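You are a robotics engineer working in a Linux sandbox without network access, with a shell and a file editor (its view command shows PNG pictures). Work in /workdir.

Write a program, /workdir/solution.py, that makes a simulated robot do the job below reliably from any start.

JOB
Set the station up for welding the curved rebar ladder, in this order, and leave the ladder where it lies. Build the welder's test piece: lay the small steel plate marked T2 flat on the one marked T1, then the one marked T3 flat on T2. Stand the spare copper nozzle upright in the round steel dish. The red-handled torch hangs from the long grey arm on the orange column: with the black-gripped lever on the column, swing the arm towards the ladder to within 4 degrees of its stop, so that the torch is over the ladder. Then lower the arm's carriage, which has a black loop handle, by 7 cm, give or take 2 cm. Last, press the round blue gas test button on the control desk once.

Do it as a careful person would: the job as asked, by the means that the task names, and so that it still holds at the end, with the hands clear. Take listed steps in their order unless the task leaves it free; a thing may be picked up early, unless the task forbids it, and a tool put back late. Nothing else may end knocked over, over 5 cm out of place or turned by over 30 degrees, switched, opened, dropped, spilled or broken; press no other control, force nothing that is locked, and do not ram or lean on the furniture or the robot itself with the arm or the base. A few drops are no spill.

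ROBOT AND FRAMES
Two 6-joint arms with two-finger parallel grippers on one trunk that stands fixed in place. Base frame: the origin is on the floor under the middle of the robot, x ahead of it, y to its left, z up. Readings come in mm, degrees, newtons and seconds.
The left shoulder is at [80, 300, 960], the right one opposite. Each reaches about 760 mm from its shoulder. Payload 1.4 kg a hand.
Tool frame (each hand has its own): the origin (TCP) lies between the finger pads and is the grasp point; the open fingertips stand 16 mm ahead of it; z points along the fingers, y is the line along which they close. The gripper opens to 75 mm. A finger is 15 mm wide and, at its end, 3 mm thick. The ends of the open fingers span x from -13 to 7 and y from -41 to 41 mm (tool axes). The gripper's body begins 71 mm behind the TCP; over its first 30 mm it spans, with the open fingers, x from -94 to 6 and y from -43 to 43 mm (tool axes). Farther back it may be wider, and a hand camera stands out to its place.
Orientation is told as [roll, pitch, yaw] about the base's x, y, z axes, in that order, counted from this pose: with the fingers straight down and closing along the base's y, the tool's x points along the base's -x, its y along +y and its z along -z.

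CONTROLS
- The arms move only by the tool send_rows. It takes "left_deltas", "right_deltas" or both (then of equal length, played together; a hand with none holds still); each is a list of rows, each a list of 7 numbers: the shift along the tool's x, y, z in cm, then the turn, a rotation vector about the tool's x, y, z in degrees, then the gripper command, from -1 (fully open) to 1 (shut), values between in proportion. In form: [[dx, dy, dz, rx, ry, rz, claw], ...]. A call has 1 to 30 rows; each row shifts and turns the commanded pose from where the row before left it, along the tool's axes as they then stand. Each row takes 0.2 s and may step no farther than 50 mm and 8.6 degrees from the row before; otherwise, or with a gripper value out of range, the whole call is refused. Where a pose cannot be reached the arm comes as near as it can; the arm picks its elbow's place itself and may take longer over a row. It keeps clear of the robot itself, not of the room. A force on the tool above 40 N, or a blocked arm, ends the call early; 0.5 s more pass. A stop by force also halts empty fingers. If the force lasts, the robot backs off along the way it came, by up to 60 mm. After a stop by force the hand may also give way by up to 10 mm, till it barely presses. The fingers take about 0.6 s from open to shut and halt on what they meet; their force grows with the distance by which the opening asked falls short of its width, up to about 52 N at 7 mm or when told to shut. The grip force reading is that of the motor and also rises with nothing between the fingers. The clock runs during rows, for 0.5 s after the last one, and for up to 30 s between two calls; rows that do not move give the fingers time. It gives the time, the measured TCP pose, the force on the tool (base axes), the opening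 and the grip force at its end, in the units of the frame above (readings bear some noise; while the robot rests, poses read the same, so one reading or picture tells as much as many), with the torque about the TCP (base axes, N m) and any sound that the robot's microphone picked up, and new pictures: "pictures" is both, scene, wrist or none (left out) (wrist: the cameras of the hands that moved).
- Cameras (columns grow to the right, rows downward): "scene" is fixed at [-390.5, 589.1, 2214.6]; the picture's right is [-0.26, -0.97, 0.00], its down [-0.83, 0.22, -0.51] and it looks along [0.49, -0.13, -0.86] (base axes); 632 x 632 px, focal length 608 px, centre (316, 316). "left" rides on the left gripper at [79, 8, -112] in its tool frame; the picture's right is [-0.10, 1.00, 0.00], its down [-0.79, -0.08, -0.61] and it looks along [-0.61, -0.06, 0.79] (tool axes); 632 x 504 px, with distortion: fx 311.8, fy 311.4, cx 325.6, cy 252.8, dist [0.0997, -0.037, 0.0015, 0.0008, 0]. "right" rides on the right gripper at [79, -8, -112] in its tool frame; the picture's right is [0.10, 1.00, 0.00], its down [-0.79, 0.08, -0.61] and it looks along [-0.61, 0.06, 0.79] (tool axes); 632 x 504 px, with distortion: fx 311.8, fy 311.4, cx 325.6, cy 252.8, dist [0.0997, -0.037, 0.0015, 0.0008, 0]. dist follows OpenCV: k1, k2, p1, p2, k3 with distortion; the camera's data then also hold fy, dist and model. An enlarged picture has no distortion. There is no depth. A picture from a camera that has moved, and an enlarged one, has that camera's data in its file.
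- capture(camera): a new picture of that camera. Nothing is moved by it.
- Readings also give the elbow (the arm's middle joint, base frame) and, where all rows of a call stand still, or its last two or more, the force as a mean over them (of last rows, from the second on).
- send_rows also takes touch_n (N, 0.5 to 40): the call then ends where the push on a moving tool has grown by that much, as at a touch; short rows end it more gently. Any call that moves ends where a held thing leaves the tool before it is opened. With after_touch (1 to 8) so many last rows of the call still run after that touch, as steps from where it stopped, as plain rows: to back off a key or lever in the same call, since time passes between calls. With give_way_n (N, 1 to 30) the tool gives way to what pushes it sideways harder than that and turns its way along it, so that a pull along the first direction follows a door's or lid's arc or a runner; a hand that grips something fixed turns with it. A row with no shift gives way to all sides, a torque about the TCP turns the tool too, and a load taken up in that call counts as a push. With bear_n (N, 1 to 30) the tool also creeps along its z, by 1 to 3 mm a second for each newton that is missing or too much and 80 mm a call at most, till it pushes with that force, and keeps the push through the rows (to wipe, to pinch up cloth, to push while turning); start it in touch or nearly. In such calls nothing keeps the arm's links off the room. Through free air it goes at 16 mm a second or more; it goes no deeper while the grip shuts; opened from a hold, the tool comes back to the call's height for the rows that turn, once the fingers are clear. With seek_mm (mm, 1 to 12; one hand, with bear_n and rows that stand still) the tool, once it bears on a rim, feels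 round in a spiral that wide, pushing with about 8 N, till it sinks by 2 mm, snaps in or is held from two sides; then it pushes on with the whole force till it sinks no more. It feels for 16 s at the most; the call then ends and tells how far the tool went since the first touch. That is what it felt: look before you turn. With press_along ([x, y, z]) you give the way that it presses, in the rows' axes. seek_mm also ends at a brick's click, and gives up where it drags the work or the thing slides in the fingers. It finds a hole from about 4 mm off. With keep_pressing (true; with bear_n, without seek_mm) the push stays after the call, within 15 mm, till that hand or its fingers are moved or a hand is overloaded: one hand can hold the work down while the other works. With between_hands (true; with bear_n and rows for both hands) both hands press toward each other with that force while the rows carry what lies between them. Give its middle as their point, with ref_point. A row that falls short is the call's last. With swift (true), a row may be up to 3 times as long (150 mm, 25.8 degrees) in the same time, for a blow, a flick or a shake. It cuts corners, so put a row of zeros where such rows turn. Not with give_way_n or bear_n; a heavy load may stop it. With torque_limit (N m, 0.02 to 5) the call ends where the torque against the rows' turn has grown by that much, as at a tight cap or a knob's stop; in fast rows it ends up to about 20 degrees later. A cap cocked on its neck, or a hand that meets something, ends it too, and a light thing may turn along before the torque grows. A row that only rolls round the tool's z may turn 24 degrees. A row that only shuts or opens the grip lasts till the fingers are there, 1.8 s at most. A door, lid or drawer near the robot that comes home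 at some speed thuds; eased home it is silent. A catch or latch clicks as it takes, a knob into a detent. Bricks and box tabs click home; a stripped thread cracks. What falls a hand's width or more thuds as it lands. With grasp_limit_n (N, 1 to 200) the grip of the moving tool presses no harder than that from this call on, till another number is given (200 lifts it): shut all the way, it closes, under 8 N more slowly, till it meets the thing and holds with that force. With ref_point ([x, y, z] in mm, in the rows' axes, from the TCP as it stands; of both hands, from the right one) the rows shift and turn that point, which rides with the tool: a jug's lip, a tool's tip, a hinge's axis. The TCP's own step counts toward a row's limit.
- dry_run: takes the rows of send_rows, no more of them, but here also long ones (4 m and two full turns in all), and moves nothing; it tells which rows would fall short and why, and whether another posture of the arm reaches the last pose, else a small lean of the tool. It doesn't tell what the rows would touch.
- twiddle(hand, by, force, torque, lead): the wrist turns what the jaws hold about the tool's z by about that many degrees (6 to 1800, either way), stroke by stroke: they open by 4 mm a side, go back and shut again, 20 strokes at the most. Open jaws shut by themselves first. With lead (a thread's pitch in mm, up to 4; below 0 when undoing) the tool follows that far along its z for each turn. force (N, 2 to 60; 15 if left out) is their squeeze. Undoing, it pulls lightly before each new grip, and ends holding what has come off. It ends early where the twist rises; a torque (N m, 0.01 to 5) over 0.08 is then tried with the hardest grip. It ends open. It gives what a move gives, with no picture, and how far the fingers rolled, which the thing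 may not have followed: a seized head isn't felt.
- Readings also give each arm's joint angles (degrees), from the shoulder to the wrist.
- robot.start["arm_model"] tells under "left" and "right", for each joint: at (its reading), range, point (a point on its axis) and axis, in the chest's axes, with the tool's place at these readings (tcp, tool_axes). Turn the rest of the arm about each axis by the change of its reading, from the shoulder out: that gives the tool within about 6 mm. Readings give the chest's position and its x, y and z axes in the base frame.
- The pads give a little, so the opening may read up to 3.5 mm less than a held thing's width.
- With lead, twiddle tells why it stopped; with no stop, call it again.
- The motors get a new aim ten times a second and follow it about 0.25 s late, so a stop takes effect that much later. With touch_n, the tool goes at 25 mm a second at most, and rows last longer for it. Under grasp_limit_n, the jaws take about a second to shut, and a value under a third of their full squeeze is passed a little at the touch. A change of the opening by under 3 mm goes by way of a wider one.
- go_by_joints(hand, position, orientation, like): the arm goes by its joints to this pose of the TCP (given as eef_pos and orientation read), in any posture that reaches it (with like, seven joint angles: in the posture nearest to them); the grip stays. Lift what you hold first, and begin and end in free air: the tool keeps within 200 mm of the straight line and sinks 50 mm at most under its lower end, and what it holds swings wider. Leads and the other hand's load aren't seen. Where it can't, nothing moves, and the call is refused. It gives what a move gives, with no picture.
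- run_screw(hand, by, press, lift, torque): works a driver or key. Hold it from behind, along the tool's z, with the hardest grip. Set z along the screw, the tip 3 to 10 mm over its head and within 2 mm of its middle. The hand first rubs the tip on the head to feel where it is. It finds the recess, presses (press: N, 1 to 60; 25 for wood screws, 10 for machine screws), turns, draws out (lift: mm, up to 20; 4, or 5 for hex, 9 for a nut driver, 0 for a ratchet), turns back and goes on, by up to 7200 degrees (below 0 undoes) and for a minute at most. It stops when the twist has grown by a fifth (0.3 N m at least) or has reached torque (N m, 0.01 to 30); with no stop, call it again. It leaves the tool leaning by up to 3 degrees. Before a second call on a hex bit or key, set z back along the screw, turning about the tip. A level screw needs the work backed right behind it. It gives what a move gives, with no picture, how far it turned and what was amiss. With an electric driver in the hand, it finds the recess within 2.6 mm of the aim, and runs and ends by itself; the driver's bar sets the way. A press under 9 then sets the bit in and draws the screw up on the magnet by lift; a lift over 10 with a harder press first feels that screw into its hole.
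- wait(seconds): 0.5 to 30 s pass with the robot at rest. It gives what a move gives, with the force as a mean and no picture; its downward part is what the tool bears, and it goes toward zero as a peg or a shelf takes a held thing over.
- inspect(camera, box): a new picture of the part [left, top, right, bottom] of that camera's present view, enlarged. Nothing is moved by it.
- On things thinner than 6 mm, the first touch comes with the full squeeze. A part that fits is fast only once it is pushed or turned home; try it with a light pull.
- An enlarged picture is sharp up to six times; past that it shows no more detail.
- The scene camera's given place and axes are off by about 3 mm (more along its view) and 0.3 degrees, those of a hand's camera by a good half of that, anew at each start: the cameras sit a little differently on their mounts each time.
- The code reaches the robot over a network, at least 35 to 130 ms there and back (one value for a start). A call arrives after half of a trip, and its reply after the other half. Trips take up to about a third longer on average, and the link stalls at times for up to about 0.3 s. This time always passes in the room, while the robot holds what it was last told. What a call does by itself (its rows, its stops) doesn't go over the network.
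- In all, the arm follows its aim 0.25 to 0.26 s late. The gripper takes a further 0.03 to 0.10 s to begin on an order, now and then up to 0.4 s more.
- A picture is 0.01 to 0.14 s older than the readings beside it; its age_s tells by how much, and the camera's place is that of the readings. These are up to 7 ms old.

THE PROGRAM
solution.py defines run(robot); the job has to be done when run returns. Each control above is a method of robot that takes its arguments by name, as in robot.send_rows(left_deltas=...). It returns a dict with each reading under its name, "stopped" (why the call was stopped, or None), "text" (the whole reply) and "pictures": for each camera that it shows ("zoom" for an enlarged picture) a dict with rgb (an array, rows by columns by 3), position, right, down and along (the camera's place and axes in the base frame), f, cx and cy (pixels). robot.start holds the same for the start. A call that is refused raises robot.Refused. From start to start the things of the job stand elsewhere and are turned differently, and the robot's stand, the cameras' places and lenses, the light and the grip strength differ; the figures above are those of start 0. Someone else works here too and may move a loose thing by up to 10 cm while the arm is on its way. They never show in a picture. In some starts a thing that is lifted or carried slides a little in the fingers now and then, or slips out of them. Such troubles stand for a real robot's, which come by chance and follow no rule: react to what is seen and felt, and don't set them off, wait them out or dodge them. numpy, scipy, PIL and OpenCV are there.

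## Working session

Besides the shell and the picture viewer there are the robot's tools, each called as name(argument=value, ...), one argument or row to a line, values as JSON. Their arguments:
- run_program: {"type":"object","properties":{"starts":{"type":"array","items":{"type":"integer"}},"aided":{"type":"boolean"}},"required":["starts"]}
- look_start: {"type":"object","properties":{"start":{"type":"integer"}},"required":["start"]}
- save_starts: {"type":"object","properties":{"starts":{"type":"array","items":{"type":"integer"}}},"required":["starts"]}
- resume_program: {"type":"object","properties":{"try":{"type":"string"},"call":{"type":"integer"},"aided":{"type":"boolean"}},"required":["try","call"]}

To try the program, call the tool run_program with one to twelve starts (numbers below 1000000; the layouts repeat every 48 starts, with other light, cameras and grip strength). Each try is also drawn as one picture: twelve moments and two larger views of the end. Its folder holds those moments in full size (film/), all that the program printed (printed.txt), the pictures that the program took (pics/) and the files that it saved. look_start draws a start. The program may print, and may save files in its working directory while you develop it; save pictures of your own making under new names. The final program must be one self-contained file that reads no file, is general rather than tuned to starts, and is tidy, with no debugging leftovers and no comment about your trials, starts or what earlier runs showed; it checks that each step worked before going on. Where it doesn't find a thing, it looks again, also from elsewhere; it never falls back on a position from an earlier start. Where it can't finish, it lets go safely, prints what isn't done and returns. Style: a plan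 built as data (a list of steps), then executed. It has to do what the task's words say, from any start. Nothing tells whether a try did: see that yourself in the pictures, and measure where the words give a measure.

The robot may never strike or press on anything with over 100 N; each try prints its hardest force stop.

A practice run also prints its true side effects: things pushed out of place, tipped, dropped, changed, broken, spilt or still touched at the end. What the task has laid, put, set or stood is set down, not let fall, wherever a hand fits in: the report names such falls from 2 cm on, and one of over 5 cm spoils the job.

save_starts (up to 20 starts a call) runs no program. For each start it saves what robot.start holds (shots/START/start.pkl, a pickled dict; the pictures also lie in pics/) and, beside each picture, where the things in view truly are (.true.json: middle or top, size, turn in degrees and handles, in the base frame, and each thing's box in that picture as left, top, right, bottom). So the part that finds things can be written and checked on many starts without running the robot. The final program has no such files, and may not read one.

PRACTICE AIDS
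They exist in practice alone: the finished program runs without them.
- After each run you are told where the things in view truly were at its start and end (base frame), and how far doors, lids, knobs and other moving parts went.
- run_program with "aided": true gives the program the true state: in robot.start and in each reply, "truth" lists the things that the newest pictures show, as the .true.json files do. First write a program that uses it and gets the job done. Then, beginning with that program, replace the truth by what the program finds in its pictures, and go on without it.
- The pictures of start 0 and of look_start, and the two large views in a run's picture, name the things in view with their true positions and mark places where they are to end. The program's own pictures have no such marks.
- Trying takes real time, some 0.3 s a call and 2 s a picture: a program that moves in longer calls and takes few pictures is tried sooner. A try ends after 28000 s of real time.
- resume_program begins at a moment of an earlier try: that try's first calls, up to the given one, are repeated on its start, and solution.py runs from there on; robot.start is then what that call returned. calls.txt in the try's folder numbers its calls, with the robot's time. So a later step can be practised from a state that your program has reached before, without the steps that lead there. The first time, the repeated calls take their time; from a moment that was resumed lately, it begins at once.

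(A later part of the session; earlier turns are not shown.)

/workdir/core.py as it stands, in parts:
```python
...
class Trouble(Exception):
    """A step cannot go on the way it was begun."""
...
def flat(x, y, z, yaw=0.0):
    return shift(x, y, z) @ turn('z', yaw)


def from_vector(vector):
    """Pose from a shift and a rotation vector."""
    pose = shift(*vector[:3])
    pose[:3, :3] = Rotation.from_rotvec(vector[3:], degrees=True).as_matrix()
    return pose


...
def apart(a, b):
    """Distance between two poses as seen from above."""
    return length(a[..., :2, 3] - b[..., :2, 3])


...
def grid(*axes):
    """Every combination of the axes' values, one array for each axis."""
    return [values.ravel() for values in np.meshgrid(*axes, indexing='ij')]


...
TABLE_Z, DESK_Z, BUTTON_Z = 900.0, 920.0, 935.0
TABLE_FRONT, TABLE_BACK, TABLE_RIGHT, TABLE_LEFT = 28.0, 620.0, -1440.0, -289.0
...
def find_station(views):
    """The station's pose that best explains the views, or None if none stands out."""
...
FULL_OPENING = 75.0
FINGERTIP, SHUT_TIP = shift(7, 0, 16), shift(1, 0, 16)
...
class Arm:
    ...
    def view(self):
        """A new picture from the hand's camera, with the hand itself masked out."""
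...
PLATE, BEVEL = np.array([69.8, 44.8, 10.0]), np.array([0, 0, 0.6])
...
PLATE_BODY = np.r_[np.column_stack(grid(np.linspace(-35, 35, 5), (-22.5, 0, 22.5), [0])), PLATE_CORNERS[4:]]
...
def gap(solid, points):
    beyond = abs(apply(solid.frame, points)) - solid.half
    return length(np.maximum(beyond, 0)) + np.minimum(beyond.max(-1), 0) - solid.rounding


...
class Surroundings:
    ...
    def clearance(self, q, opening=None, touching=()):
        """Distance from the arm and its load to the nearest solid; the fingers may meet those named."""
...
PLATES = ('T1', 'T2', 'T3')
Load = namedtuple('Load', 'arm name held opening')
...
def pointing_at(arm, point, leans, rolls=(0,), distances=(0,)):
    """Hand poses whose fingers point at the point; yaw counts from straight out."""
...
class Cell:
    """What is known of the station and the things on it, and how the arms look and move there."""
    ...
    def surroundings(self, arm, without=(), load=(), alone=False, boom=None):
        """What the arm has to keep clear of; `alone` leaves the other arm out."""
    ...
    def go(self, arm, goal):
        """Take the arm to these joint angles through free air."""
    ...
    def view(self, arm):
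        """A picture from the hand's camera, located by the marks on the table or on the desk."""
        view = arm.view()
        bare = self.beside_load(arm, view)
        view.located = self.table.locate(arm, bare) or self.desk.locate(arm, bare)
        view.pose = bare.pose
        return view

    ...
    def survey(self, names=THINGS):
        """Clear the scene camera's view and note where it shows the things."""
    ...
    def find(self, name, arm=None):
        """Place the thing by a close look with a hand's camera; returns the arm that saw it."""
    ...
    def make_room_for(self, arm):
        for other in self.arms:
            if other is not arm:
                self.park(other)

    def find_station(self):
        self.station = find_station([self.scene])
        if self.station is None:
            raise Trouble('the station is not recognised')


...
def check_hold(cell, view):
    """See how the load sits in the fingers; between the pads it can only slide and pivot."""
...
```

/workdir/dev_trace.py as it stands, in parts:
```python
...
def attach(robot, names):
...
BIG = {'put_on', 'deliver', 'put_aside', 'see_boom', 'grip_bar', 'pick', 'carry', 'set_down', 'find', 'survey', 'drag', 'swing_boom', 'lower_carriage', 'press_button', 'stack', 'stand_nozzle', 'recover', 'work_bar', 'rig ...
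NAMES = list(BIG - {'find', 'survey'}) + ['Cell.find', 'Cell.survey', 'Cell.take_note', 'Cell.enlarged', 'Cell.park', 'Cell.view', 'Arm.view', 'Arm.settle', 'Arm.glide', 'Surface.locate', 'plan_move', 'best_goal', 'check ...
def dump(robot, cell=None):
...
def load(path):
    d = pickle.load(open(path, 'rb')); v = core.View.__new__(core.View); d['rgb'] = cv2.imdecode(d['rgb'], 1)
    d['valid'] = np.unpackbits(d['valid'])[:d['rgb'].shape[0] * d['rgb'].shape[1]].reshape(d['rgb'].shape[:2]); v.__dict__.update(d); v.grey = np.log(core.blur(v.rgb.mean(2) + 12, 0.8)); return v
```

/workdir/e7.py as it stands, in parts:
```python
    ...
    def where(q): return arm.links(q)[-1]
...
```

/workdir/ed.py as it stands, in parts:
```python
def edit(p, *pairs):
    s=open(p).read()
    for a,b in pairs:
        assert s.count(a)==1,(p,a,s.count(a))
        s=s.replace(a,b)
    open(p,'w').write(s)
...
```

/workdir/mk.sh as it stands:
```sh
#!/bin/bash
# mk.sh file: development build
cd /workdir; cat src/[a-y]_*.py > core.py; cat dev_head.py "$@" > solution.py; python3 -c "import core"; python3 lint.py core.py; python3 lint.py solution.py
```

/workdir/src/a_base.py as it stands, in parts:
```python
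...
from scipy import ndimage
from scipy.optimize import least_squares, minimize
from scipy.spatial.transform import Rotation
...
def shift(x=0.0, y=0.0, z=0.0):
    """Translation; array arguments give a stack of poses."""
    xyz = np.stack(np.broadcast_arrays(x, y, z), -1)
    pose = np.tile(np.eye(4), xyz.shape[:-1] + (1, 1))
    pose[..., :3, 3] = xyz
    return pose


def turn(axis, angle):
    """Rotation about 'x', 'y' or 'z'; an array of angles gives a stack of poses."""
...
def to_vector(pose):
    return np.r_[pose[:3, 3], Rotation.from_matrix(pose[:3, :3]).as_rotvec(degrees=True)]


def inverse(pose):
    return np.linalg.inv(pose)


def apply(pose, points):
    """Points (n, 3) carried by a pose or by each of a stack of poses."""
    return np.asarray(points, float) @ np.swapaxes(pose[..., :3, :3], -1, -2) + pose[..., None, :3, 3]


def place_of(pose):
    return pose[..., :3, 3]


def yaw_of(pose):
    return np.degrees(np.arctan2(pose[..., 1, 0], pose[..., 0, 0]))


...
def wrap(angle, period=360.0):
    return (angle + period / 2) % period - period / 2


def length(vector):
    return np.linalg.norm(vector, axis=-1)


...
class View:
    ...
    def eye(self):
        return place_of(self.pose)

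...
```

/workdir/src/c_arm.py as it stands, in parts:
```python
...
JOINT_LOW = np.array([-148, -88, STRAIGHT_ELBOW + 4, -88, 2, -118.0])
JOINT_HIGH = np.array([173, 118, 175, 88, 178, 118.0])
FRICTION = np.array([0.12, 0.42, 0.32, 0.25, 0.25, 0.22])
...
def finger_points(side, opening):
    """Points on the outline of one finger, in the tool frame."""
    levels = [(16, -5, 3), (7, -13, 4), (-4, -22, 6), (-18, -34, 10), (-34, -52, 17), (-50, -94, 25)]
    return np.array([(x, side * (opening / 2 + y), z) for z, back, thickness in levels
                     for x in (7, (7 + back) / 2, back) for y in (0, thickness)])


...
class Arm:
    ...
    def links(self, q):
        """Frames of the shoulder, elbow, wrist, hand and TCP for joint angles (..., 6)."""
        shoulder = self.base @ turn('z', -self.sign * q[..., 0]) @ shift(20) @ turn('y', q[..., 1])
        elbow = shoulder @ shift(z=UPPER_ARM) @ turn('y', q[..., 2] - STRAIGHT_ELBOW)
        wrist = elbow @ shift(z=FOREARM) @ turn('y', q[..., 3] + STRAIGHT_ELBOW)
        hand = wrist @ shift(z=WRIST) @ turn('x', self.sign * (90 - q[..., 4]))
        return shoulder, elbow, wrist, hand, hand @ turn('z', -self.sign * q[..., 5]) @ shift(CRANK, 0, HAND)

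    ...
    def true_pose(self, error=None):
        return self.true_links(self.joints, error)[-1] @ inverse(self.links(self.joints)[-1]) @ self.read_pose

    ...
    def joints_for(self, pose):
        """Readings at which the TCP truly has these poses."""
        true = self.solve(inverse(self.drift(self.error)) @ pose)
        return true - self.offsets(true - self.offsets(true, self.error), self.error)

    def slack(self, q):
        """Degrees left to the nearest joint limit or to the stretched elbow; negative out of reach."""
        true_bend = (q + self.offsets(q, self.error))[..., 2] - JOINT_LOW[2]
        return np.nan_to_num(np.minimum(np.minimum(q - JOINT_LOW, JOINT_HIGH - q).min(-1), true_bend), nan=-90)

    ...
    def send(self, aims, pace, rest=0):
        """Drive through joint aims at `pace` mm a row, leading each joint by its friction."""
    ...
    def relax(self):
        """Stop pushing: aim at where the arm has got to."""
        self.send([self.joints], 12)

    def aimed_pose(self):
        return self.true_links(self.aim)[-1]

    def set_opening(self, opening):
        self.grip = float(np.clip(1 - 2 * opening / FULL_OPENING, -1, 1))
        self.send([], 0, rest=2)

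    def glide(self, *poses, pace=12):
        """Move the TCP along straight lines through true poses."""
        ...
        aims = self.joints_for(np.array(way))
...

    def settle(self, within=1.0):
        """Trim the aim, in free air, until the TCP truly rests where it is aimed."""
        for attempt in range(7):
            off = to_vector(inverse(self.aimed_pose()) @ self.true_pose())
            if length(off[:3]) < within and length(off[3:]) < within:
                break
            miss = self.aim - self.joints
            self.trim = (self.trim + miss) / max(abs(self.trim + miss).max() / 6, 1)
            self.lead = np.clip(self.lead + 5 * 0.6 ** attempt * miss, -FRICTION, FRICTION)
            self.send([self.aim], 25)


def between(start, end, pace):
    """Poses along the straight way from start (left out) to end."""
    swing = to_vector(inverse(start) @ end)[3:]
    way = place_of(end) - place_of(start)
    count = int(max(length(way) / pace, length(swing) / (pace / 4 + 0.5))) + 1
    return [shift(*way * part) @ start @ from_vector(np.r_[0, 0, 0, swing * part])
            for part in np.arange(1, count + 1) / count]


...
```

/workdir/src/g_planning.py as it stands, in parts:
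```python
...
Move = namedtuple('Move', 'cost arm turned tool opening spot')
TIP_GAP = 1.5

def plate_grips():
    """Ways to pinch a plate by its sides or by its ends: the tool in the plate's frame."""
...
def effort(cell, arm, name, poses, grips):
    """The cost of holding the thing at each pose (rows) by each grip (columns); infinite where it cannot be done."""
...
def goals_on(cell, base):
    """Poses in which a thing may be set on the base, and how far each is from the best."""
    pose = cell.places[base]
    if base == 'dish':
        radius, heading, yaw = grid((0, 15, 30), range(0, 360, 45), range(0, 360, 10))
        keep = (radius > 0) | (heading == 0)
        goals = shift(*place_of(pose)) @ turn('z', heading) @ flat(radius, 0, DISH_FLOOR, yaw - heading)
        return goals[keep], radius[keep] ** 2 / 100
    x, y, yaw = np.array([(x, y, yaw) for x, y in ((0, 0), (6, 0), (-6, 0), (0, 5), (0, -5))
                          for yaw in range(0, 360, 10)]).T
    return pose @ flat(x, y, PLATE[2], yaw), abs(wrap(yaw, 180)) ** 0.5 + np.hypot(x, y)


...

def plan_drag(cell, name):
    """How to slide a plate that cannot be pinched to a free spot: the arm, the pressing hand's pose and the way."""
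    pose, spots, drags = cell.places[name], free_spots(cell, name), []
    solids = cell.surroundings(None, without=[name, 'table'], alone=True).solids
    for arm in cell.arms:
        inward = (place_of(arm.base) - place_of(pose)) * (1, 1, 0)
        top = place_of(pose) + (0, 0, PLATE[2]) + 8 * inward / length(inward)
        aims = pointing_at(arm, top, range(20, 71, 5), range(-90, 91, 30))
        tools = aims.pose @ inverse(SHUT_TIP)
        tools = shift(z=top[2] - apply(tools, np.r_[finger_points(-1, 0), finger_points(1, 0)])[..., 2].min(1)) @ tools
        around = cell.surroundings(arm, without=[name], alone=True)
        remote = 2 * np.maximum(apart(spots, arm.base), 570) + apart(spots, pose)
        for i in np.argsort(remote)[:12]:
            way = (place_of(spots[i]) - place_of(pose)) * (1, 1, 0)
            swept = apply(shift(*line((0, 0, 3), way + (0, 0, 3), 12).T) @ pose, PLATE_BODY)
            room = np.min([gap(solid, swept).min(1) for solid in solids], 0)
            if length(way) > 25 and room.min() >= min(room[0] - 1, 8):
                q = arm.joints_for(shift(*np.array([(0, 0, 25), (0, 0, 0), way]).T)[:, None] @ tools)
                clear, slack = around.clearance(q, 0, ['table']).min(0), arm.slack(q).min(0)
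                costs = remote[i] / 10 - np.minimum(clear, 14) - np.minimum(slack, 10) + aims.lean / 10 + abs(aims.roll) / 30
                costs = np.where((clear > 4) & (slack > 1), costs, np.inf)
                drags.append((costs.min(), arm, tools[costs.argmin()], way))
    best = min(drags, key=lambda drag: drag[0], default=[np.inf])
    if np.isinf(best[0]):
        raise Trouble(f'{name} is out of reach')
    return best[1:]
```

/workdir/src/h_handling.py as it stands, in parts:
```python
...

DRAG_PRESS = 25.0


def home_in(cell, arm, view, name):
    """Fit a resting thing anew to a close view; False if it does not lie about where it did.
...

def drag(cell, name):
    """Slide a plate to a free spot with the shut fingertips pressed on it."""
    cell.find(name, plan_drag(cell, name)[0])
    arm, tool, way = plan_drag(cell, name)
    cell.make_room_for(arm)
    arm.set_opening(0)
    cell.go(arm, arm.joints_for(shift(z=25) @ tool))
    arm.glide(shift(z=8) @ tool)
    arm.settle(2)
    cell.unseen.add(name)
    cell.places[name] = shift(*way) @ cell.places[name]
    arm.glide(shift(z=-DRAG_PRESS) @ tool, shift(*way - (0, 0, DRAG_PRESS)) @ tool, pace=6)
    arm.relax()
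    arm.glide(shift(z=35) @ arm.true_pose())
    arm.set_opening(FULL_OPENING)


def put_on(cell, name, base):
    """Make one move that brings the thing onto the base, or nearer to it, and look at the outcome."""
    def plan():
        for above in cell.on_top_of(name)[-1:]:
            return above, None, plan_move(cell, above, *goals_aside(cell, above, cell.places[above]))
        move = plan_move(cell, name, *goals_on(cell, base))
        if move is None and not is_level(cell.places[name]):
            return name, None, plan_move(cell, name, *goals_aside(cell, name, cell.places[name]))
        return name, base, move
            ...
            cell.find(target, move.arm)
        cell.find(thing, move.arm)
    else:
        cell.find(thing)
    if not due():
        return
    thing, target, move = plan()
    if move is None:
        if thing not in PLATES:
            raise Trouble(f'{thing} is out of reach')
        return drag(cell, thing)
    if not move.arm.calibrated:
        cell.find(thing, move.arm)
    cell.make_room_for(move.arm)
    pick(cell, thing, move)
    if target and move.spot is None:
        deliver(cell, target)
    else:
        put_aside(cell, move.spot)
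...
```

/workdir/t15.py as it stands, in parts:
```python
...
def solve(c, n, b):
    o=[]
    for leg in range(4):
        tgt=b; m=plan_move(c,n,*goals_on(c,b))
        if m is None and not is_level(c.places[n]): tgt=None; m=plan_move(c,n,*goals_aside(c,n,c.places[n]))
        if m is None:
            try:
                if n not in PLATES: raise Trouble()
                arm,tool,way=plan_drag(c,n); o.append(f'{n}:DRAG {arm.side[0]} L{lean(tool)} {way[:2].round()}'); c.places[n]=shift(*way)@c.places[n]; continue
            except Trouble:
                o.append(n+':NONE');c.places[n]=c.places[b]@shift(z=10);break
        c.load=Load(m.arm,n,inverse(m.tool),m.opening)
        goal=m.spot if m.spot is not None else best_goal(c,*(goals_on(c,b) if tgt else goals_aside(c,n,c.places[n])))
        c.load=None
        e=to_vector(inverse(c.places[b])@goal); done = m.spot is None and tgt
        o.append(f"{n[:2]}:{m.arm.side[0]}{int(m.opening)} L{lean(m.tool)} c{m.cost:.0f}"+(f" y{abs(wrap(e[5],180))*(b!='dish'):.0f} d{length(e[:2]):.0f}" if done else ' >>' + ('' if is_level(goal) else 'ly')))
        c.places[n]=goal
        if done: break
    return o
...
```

```bash
cd /workdir; python3 - <<'E'
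from ed import *
edit('src/a_base.py',("from scipy.optimize import least_squares, minimize","from scipy.optimize import least_squares, lsq_linear, minimize"))
between('src/c_arm.py',"    def settle(self, within=1.0):","def between(start",'''    def settle(self, within):
        """Trim the aim, in free air, until the TCP truly rests where it is aimed."""
        weights = np.array([1, 1, 1, 3, 3, 3])
        for attempt in range(7):
            off = to_vector(inverse(self.true_pose()) @ self.aimed_pose())
            if length(off[:3]) < within and length(off[3:]) < within:
                break
            nudges = inverse(self.links(self.joints)[-1]) @ self.links(self.joints + np.eye(6))[-1]
            jacobian = np.array([to_vector(nudge) * weights for nudge in nudges]).T
            miss = lsq_linear(np.r_[jacobian, 1.5 * np.eye(6)], np.r_[off * weights, np.zeros(6)],
                              (JOINT_LOW - self.led, JOINT_HIGH - self.led)).x
            self.trim = np.clip(self.trim + 0.7 * miss, -6, 6)
            self.lead = np.clip(self.lead + 2 * 0.7 ** attempt * miss, -FRICTION, FRICTION)
            self.send([self.aim], 25)


''')
E
sed -n '/def settle/,/^def tool_pose/p' src/c_arm.py | head -30; cat ed.py
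cat > e8.py <<'E'
import traceback
C = core
def run(robot):
    robot = dev_trace.attach(robot, dev_trace.NAMES)
    np.set_printoptions(linewidth=200,suppress=True,precision=1)
    try:
        cell = C.Cell(robot); cell.find_station(); cell.survey()
        for name, lean, roll, press in (('T2', 50, 0, 25), ('T2', 50, 0, 50), ('T2', 60, 90, 50), ('T1', 45, 0, 25), ('T1', 45, 0, 50), ('T1', 50, 90, 50)):
            arm = cell.find(name, cell.arms[0]); pose = cell.places[name]
            inward = (C.place_of(arm.base) - C.place_of(pose)) * (1, 1, 0); r = C.length(inward); inward /= r
            top = C.place_of(pose) + (0, 0, 10) + 5 * inward
            tool = C.shift(*top) @ C.turn('z', np.degrees(np.arctan2(-inward[1], -inward[0]))) @ C.turn('y', 180 - lean) @ C.turn('z', roll) @ C.inverse(C.SHUT_TIP)
            tool = C.shift(z=top[2] - C.apply(tool, np.r_[C.finger_points(-1, 0), C.finger_points(1, 0)])[..., 2].min()) @ tool
            print(name, lean, roll, press, 'r', r.round(), 'slack', arm.slack(arm.joints_for(C.shift(z=25) @ tool)).round(), 'clear', cell.surroundings(arm, without=[name]).clearance(arm.joints_for(tool)[None], 0, ['table']))
            if arm.slack(arm.joints_for(C.shift(z=25) @ tool)) < 0: continue
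            arm.set_opening(0); cell.go(arm, arm.joints_for(C.shift(z=25) @ tool)); arm.glide(C.shift(z=8) @ tool); arm.settle(2)
            for way in [(0, 0, -press)] + [inward * d - (0, 0, press) for d in (10, 20, 30, 40)]:
                arm.glide(C.shift(*way) @ tool, pace=6); off = C.place_of(arm.true_pose()) - C.place_of(tool)
                print('   in %.1f z %.1f' % (off @ inward, off[2]), arm.force)
            arm.relax(); arm.glide(C.shift(z=35) @ arm.true_pose()); arm.set_opening(75)
            cell.find(name, arm); print('   moved', C.place_of(cell.places[name]) - C.place_of(pose), C.wrap(C.yaw_of(cell.places[name]) - C.yaw_of(pose), 180).round())
    except Exception: print(traceback.format_exc())
E
./mk.sh e8.py
```

```text
    def settle(self, within):
        """Trim the aim, in free air, until the TCP truly rests where it is aimed."""
        weights = np.array([1, 1, 1, 3, 3, 3])
        for attempt in range(7):
            off = to_vector(inverse(self.true_pose()) @ self.aimed_pose())
            if length(off[:3]) < within and length(off[3:]) < within:
                break
            nudges = inverse(self.links(self.joints)[-1]) @ self.links(self.joints + np.eye(6))[-1]
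            jacobian = np.array([to_vector(nudge) * weights for nudge in nudges]).T
            miss = lsq_linear(np.r_[jacobian, 1.5 * np.eye(6)], np.r_[off * weights, np.zeros(6)],
                              (JOINT_LOW - self.led, JOINT_HIGH - self.led)).x
            self.trim = np.clip(self.trim + 0.7 * miss, -6, 6)
            self.lead = np.clip(self.lead + 2 * 0.7 ** attempt * miss, -FRICTION, FRICTION)
            self.send([self.aim], 25)


def between(start, end, pace):
    """Poses along the straight way from start (left out) to end."""
    swing = to_vector(inverse(start) @ end)[3:]
    way = place_of(end) - place_of(start)
    count = int(max(length(way) / pace, length(swing) / (pace / 4 + 0.5))) + 1
    return [shift(*way * part) @ start @ from_vector(np.r_[0, 0, 0, swing * part])
            for part in np.arange(1, count + 1) / count]


def tool_pose(yaw, lean, roll=0.0):
def edit(p, *pairs):
    s=open(p).read()
    for a,b in pairs:
        assert s.count(a)==1,(p,a,s.count(a))
        s=s.replace(a,b)
    open(p,'w').write(s)
def between(p, a, b, new):
    s=open(p).read(); i=s.index(a); j=s.index(b, i) if b else len(s)
    open(p,'w').write(s[:i]+new+s[j:])
```

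run_program(
  starts=[18],
)

```text
start 18: the program ran to its end; ended at 222 s after 120 calls; force stops 0; side effects: none; picture: runs/026_start18/film.png
truly, at the start (base frame, mm): steel test coupon middle [700.0, 105.0, 905.0], turned 128.0 degrees; steel test coupon middle [593.0, -45.0, 905.0], turned -82.0 degrees; steel test coupon middle [654.0, -290.0, 905.0], turned 106.0 degrees; copper gas nozzle middle [649.0, -524.0, 936.0], turned 122.0 degrees; steel parts dish middle [690.0, -416.0, 921.0], turned 180.0 degrees; torch swing lever middle [473.0, 852.0, 1192.0], turned to 25.0 degrees (shut 0.0, open 32.0); torch lift carriage middle [479.0, 809.0, 1257.0], slid to 90.0 (shut -8.0, open 100.0); gas test button middle [218.0, 625.0, 930.0], slid to -0.0 (shut 0.0, open 5.0); curved rebar ladder middle [1495.0, -395.0, 913.0], turned 180.0 degrees; weld button middle [310.0, 625.0, 930.0], slid to -0.0 (shut 0.0, open 5.0); ribbed cross bar middle [795.0, -240.0, 904.0], turned -88.0 degrees; wire brush middle [805.0, 360.0, 920.0], turned -87.0 degrees; bend button middle [126.0, 625.0, 930.0], slid to -0.0 (shut 0.0, open 5.0); pusher valve knob middle [310.0, 715.0, 938.0], turned to 0.0 degrees (shut 0.0, open 76.0); ribbed cross bar middle [825.0, -228.0, 904.0], turned -89.0 degrees
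truly, at the end (base frame, mm): steel test coupon middle [659.0, 38.0, 905.0], turned 127.0 degrees; steel test coupon middle [591.0, -43.0, 905.0], turned -83.0 degrees; steel test coupon middle [654.0, -290.0, 905.0], turned 106.0 degrees; copper gas nozzle middle [649.0, -524.0, 936.0], turned 122.0 degrees; steel parts dish middle [690.0, -416.0, 921.0], turned 180.0 degrees; torch swing lever middle [473.0, 852.0, 1192.0], turned to 25.0 degrees (shut 0.0, open 32.0); torch lift carriage middle [479.0, 809.0, 1257.0], slid to 90.0 (shut -8.0, open 100.0); gas test button middle [218.0, 625.0, 930.0], slid to -0.0 (shut 0.0, open 5.0); curved rebar ladder middle [1495.0, -395.0, 913.0], turned 180.0 degrees; ribbed cross bar middle [795.0, -240.0, 904.0], turned -88.0 degrees; ribbed cross bar middle [825.0, -228.0, 904.0], turned -89.0 degrees; ribbed cross bar middle [855.0, -216.0, 904.0], turned -91.0 degrees; wire brush middle [805.0, 360.0, 920.0], turned -87.0 degrees
truly, parts that move: torch swing lever turns from 0 (shut) to 32 (open) degrees: 25 at the start, 25 to 25 on the way, 25 at the end; torch lift carriage slides from -8 (shut) to 100 (open) mm: 90 at the start, 90 to 90 on the way, 90 at the end; gas test button slides from 0 (shut) to 5 (open) mm: -0 at the start, -0 to -0 on the way, -0 at the end; weld button slides from 0 (shut) to 5 (open) mm: -0 at the start, -0 to -0 on the way, -0 at the end; bend button slides from 0 (shut) to 5 (open) mm: -0 at the start, -0 to -0 on the way, -0 at the end; pusher valve knob turns from 0 (shut) to 76 (open) degrees: 0 at the start, 0 to 0 on the way, 0 at the end; return button slides from 0 (shut) to 5 (open) mm: -0 at the start, -0 to -0 on the way, -0 at the end; clamp valve knob turns from 0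 (shut) to 76 (open) degrees: 0 at the start, 0 to 0 on the way, 0 at the end
T2 50 0 25 r 671.0 slack 13.0 clear [25.7]
   in -2.3 z -9.2 [ 6.6 -2.6  2.4]
   in 0.3 z -9.2 [12.3 -3.3  1.6]
   in 9.6 z -9.5 [ 9.6 -4.1  1.3]
   in 20.8 z -9.6 [14.3 -5.4  0.2]
   in 29.8 z -10.2 [ 7.7 -2.4  0.8]
   moved [-36.4 -68.2   0. ] 0.0
T2 50 0 50 r 660.0 slack 25.0 clear [25.7]
   in -22.3 z -3.8 [ 2.4 -1.2  5.9]
   in -14.8 z -3.7 [ 6.4 -3.4  4.8]
   in -4.6 z -3.9 [ 6.6 -3.1  3.2]
   in 5.5 z -3.9 [ 5.3 -2.7  4.9]
   in 14.6 z -4.4 [ 4.4 -2.1  4.7]
   moved [-0.5  0.2  0. ] -0.0
T2 60 90 50 r 660.0 slack 30.0 clear [11.4]
   in -14.7 z -6.2 [-0.6  1.4  5.5]
   in -8.6 z -5.5 [ 7.3 -4.1  1.9]
   in 1.8 z -5.7 [ 5.2 -3.4  0.8]
   in 11.2 z -5.8 [ 7.7 -3.   1.7]
   in 20.7 z -6.1 [ 5.7 -3.2  2.2]
   moved [-3.4  1.7  0. ] -1.0
T1 45 0 25 r 637.0 slack 26.0 clear [42.4]
   in -15.2 z -2.5 [ 5.2 -3.4  3.8]
   in -6.4 z -2.4 [ 5.9 -4.3  3.2]
   in 3.5 z -2.6 [ 5.1 -3.5  3.3]
   in 14.3 z -2.5 [ 6.6 -4.7  2.9]
   in 29.2 z -12.2 [ 8.9 -5.9  1.7]
   moved [ 0.7 -0.5  0. ] -0.0
T1 45 0 50 r 638.0 slack 25.0 clear [42.1]
   in -27.4 z -3.7 [ 6.8 -4.3  4.1]
   in -16.6 z -3.1 [ 6.8 -4.5  4.1]
   in -7.2 z -3.7 [ 6.4 -4.3  5.7]
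   in 2.6 z -3.8 [ 6.8 -3.8  5.4]
   in 12.1 z -4.0 [ 4.5 -4.   4.7]
   moved [ 0.8 -0.6  0. ] -0.0
T1 50 90 50 r 639.0 slack 31.0 clear [26.1]
   in -19.2 z -5.3 [-2.9  2.5  5.5]
   in -12.7 z -4.4 [ 6.2 -4.   2.6]
   in -3.7 z -5.1 [ 4.6 -2.8  2.7]
   in 6.3 z -4.8 [ 7.  -5.9  3.1]
   in 15.7 z -5.4 [ 4.  -2.6  2.7]
   moved [-3.3  2.8  0. ] -1.0
```

```bash
cd /workdir; python3 - <<'E'
import cv2, glob, numpy as np
ims=[cv2.imread(glob.glob(f'shots/{s}/**/*scene.png',recursive=True)[0]) for s in (27,28,23,33)]
cv2.imwrite('v/m.png',np.vstack([np.hstack(ims[:2]),np.hstack(ims[2:])]))
E
python3 t15.py 27 28 23 33 32
```

```text
27 T2:l75 L54 c20 y10 d0 | T3:DRAG r L50 [-133.  -64.] | T3:l75 L54 c13 y0 d0 | no:r60 L48 c2 y0 d0 15s
28 T2:r75 L51 c12 y0 d0 | T3:DRAG r L35 [-28.  -4.] | T3:r66 L51 c14 y50 d0 | no:r60 L60 c3 y0 d0 18s
23 T2:l75 L62 c50 >> | T2:r66 L62 c11 y0 d0 | T3:r66 L62 c10 y0 d0 | no:r60 L65 c4 y0 d0 7s
33 T2:l75 L51 c39 >> | T2:r66 L48 c5 y0 d0 | T3:r66 L48 c6 y0 d0 | no:r60 L40 c1 y0 d0 12s
32 T2:l75 L51 c19 y30 d0 | T3:r66 L28 c2 y0 d0 | no:r60 L60 c4 y0 d0 12s
```

View /workdir/v/m.png

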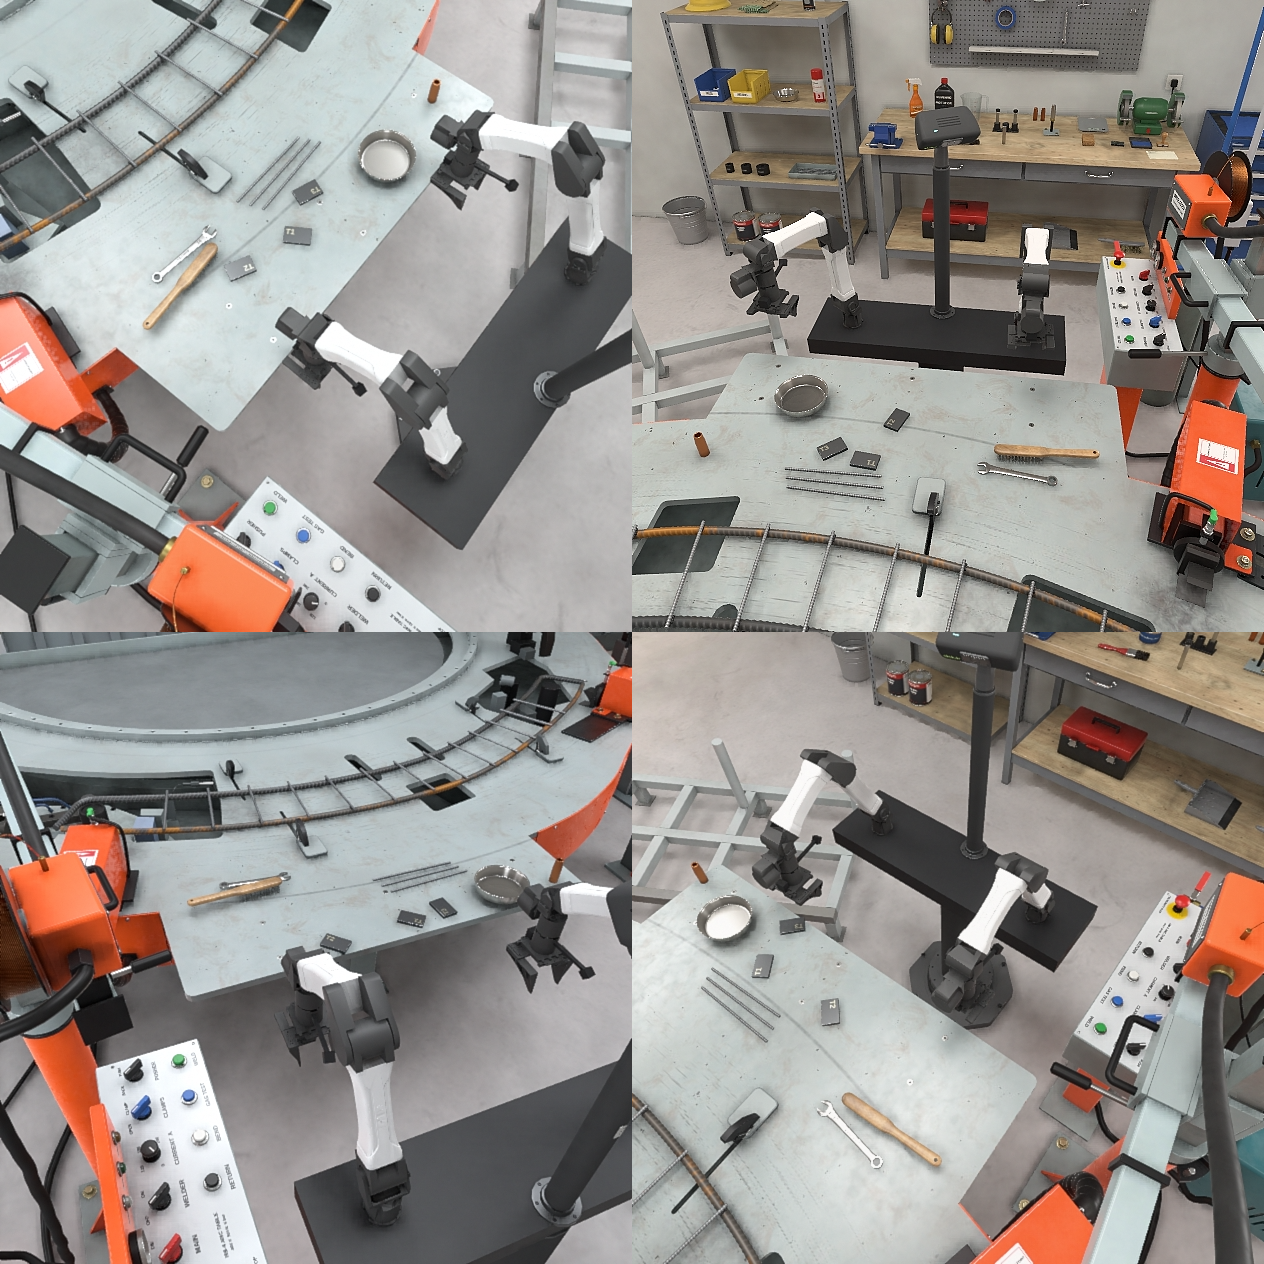

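```bash
cd /workdir; cat > t28.py <<'E'
"""check_hold on saved views with a wrong belief about the hold"""
import dev_trace, core, re, sys, glob, numpy as np, types, pickle
from core import *
cases=[]
for run in sorted(glob.glob('runs/023_start*')):
    held=None
    for l in open(f'{run}/log.txt'):
        m=re.search(r'check_hold\( view(\d+) \) -> None Load\((\S+) (\[.*?\])',l)
        if m:
            if (run[-2:],m[1]) in (('12','37'),): continue
            if (run[-2:],m[1]) not in (('12','34'),('t1','238')): held=from_vector(np.array(eval(m[3])))
            v=dev_trace.load(f'{run}/views/{m[1]}.pkl'); cases.append((run[-2:]+':'+m[1],m[2],v,v.fits[0][1],held))
def test(case,pivot,slide):
    tag,name,v,tool,held=case
    down=inverse(tool)@shift(z=slide)@tool
    wrong=down@shift(z=10)@turn('y',pivot)@shift(z=-10)@held
    arm=types.SimpleNamespace(opening=40,true_pose=lambda:tool)
    cell=types.SimpleNamespace(load=Load(arm,name,wrong,60))
    sups=[]
    fo=core.fit_outline
    def spy(*a):
        r=fo(*a); sups.append(r); return r
    core.fit_outline=spy
    try: check_hold(cell,v)
    finally: core.fit_outline=fo
    e=to_vector(inverse(held)@cell.load.held)
    return sups[0].support,length(e[:3]),length(e[3:])
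if __name__=='__main__':
  for kind in ('T','n'):
    for pivot,slide in ((0,0),(0,4),(0,9),(8,0),(-8,0),(16,0),(-16,0),(25,3),(-25,3)):
        r=np.array([test(c,pivot,slide) for c in cases if c[1][0]==kind])
        print(kind,pivot,slide,'support',np.percentile(r[:,0],(0,25,50,75,100)).round(2),'turn err',np.percentile(r[:,2],(50,75,90,100)).round(),'shift',np.percentile(r[:,1],(50,75,90,100)).round(),flush=True)
E
time python3 t28.py
```

```text
T 0 0 support [0.76 0.89 0.98 1.   1.  ] turn err [0. 0. 0. 0.] shift [0. 0. 0. 0.]
T 0 4 support [0.25 0.87 0.95 1.   1.  ] turn err [0. 0. 0. 1.] shift [4. 4. 4. 4.]
T 0 9 support [0.18 0.35 0.51 0.64 1.  ] turn err [ 0.  4. 11. 27.] shift [ 2.  4.  6. 13.]
T 8 0 support [0.45 0.66 0.75 0.95 1.  ] turn err [ 8.  8. 13. 36.] shift [2. 3. 6. 8.]
T -8 0 support [0.23 0.38 0.67 0.84 0.99] turn err [ 5.  8. 11. 16.] shift [2. 3. 6. 8.]
T 16 0 support [0.29 0.49 0.57 0.72 1.  ] turn err [ 4. 13. 16. 36.] shift [ 2.  3.  8. 11.]
T -16 0 support [0.14 0.27 0.38 0.48 0.71] turn err [ 1.  5. 11. 16.] shift [2. 3. 6. 8.]
T 25 3 support [0.18 0.41 0.49 0.65 0.97] turn err [ 1.  7. 25. 36.] shift [2. 3. 7. 8.]
T -25 3 support [0.14 0.3  0.38 0.45 0.66] turn err [ 1.  5.  7. 57.] shift [ 2.  2.  3. 13.]
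n 0 0 support [0.7  0.85 0.9  0.96 1.  ] turn err [ 0.  0.  0. 10.] shift [0. 0. 0. 5.]
n 0 4 support [0.81 0.85 0.88 0.9  1.  ] turn err [0. 0. 0. 0.] shift [4. 4. 4. 4.]
n 0 9 support [0.67 0.67 0.69 0.72 0.95] turn err [ 0.  0.  8. 10.] shift [2. 4. 5. 9.]
n 8 0 support [0.66 0.78 0.87 0.9  1.  ] turn err [ 8.  8.  8. 12.] shift [5. 5. 5. 6.]
n -8 0 support [0.61 0.8  0.88 0.94 0.97] turn err [ 8.  8.  8. 12.] shift [5. 5. 5. 5.]
n 16 0 support [0.4  0.63 0.7  0.72 0.85] turn err [ 4.  6. 16. 16.] shift [ 3.  4.  9. 10.]
n -16 0 support [0.53 0.6  0.65 0.75 0.88] turn err [ 6. 14. 15. 15.] shift [3. 5. 6. 6.]
n 25 3 support [0.35 0.46 0.52 0.57 0.65] turn err [5. 5. 5. 5.] shift [2. 2. 2. 3.]
n -25 3 support [0.38 0.45 0.51 0.57 0.7 ] turn err [5. 5. 5. 5.] shift [3. 4. 4. 6.]
real	2m6.198s
user	2m4.519s
sys	0m0.165s
```

```bash
cd /workdir; python3 - <<'E'
from ed import *
between('src/g_planning.py',"def plan_drag(cell, name):",None,'''def taking_effort(cell, name, poses):
    """The least cost of pinching a plate at each of these poses with either hand."""
    grips = plate_grips()
    return np.min([(grips.cost + effort(cell, arm, name, poses @ turn('z', end), grips)).min(1)
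                   for arm in cell.arms for end in (0, 180)], 0)


def plate_pushes(pose):
    """Pushes against a plate's sides: their frames (x is the way), their lengths and where they leave the plate."""
    side, along, slant, way = grid((0, 90, 180, 270), (-0.7, -0.35, 0, 0.35, 0.7), (-25, 0, 25), (30, 55))
    depth, width = np.where(side % 180, PLATE[1::-1, None], PLATE[:2, None]) / 2
    frames = pose @ turn('z', side) @ flat(-depth, along * width, 0, slant)
    x, y, _ = place_of(inverse(frames) @ pose).T
    bearing, lever = np.arctan2(y, x), np.hypot(x, y)
    swung = 2 * np.arctan(np.tan(bearing / 2) * np.exp(way * lever / (lever ** 2 + PLATE_GYRATION ** 2)))
    return frames, way, frames @ flat(way, 0, 0, np.degrees(swung - bearing)) @ inverse(frames) @ pose


def plan_push(cell, name):
    """How shut fingertips can push a plate to where it is easier to pinch: the arm and the hand's first and last pose."""
    pose = cell.places[name]
    frames, ways, ends = plate_pushes(pose)
    solids = cell.surroundings(None, without=[name, 'table'], alone=True).solids
    room, room_now = (np.min([gap(solid, apply(shift(z=3) @ poses, PLATE_BODY)).min(-1) for solid in solids], 0)
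                      for poses in (ends, pose))
    remote = np.min([apart(ends, arm.base) for arm in cell.arms], 0)
    costs = np.minimum(taking_effort(cell, name, ends), 60) + remote / 4 + ways / 5 - np.minimum(room, 40) / 2
    safe = (room > min(room_now, 15)) & (place_of(inverse(cell.station) @ ends)[:, 0] > TABLE_FRONT + 35)
    for i, arm in itertools.product(np.flatnonzero(safe)[np.argsort(costs[safe])], cell.arms):
        aims = pointing_at(arm, place_of(frames[i] @ shift(-PUSH_RUN_UP)), range(10, 71, 5), range(-90, 91, 30))
        tools = aims.pose @ inverse(SHUT_TIP)
        lowest = apply(tools, np.r_[finger_points(-1, 0), finger_points(1, 0)])[..., 2].min(1)
        firsts = shift(z=TABLE_Z - lowest) @ tools
        lasts = shift(*frames[i, :3, 0] * (PUSH_RUN_UP + ways[i])) @ firsts
        q = arm.joints_for(np.array([firsts, shift(z=25) @ firsts, lasts]))
        slack = arm.slack(q).min(0)
        if slack.max() > 2:
            clear = np.minimum(cell.surroundings(arm, alone=True).clearance(q[0], 0, ['table']),
                               cell.surroundings(arm, without=[name], alone=True).clearance(q[2], 0, ['table']))
            merits = np.minimum(clear, 12) + np.minimum(slack, 10) - aims.lean / 10 - abs(aims.roll) / 30
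            k = np.where((clear > 4) & (slack > 2), merits, -np.inf).argmax()
            if clear[k] > 4 and slack[k] > 2:
                return arm, firsts[k], lasts[k]
    raise Trouble(f'{name} is out of reach')
''')
edit('src/g_planning.py',("TIP_GAP = 1.5","TIP_GAP, PUSH_RUN_UP, PLATE_GYRATION = 1.5, 16.0, 35.0"),
("for x, y in ((0, 0), (6, 0), (-6, 0), (0, 5), (0, -5))\n                          for yaw","for x, y in ((0, 0), (6, 0), (-6, 0), (0, 5), (0, -5))\n                          for yaw"))
between('src/h_handling.py',"def drag(cell, name):","def put_on(",'''def push(cell, name):
    """Push a plate that cannot be pinched where it lies, with the shut fingertips sliding on the table."""
    cell.find(name, plan_push(cell, name)[0])
    arm, first, last = plan_push(cell, name)
    cell.make_room_for(arm)
    arm.set_opening(0)
    cell.go(arm, arm.joints_for(shift(z=25) @ first))
    arm.settle(2)
    cell.unseen.add(name)
    arm.glide(shift(z=-6) @ first, shift(z=-6) @ last, pace=6)
    arm.relax()
    arm.glide(shift(z=30) @ arm.true_pose())
    arm.set_opening(FULL_OPENING)


''')
edit('src/h_handling.py',("DRAG_PRESS = 25.0\n\n\n",""),
('''        if thing not in PLATES:
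            raise Trouble(f'{thing} is out of reach')
        return drag(cell, thing)''','''        if thing not in PLATES:
            raise Trouble(f'{thing} is out of reach')
        return push(cell, thing)'''))
edit('dev_trace.py',("'drag',","'push',"),("'plan_drag'","'plan_push'"))
edit('t15.py',("arm,tool,way=plan_drag(c,n); o.append(f'{n}:DRAG {arm.side[0]} L{lean(tool)} {way[:2].round()}'); c.places[n]=shift(*way)@c.places[n]; continue",
"""arm,a,z=plan_push(c,n); fr,ws,ends=plate_pushes(c.places[n]); way=place_of(z)-place_of(a); tip=place_of(a@SHUT_TIP)
                i=np.argmin(length(fr[:,:3,0]*(ws+PUSH_RUN_UP)[:,None]-way)+length((place_of(fr@shift(-PUSH_RUN_UP))-tip)[:,:2]))
                o.append(f'{n}:PUSH {arm.side[0]} L{lean(a)} roll{arm.joints_for(a)[5]:.0f} from{place_of(inverse(c.places[n])@fr[i])[:2].round()} {way[:2].round()} turn{wrap(yaw_of(ends[i])-yaw_of(c.places[n])):.0f}'); c.places[n]=ends[i]; continue"""),("range(4)","range(7)"))
E
./build.sh; python3 t15.py 18 27 28
```

```text
18 T2:PUSH l L60 roll45 from[ -0. -22.] [-69. -16.] turn24 | T2:l66 L51 c9 y20 d0 | T3:r75 L35 c11 y0 d0 | no:r60 L55 c6 y0 d0 15s
27 T2:l75 L54 c20 y10 d0 | T3:PUSH r L55 roll-87 from[24. 22.] [ 32. -33.] turn-11 | T3:PUSH r L55 roll102 from[24. 22.] [ 25. -39.] turn-11 | T3:PUSH r L60 roll71 from[12. 22.] [ 17. -43.] turn-2 | T3:PUSH r L55 roll-87 from[12. 22.] [ 15. -43.] turn-2 | T3:NONE | no:r60 L48 c2 y0 d0 105s
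28 T2:r75 L51 c12 y0 d0 | T3:PUSH r L30 roll-106 from[  0. -22.] [-69. -18.] turn24 | T3:r66 L48 c12 y60 d0 | no:r60 L60 c3 y0 d0 12s
```

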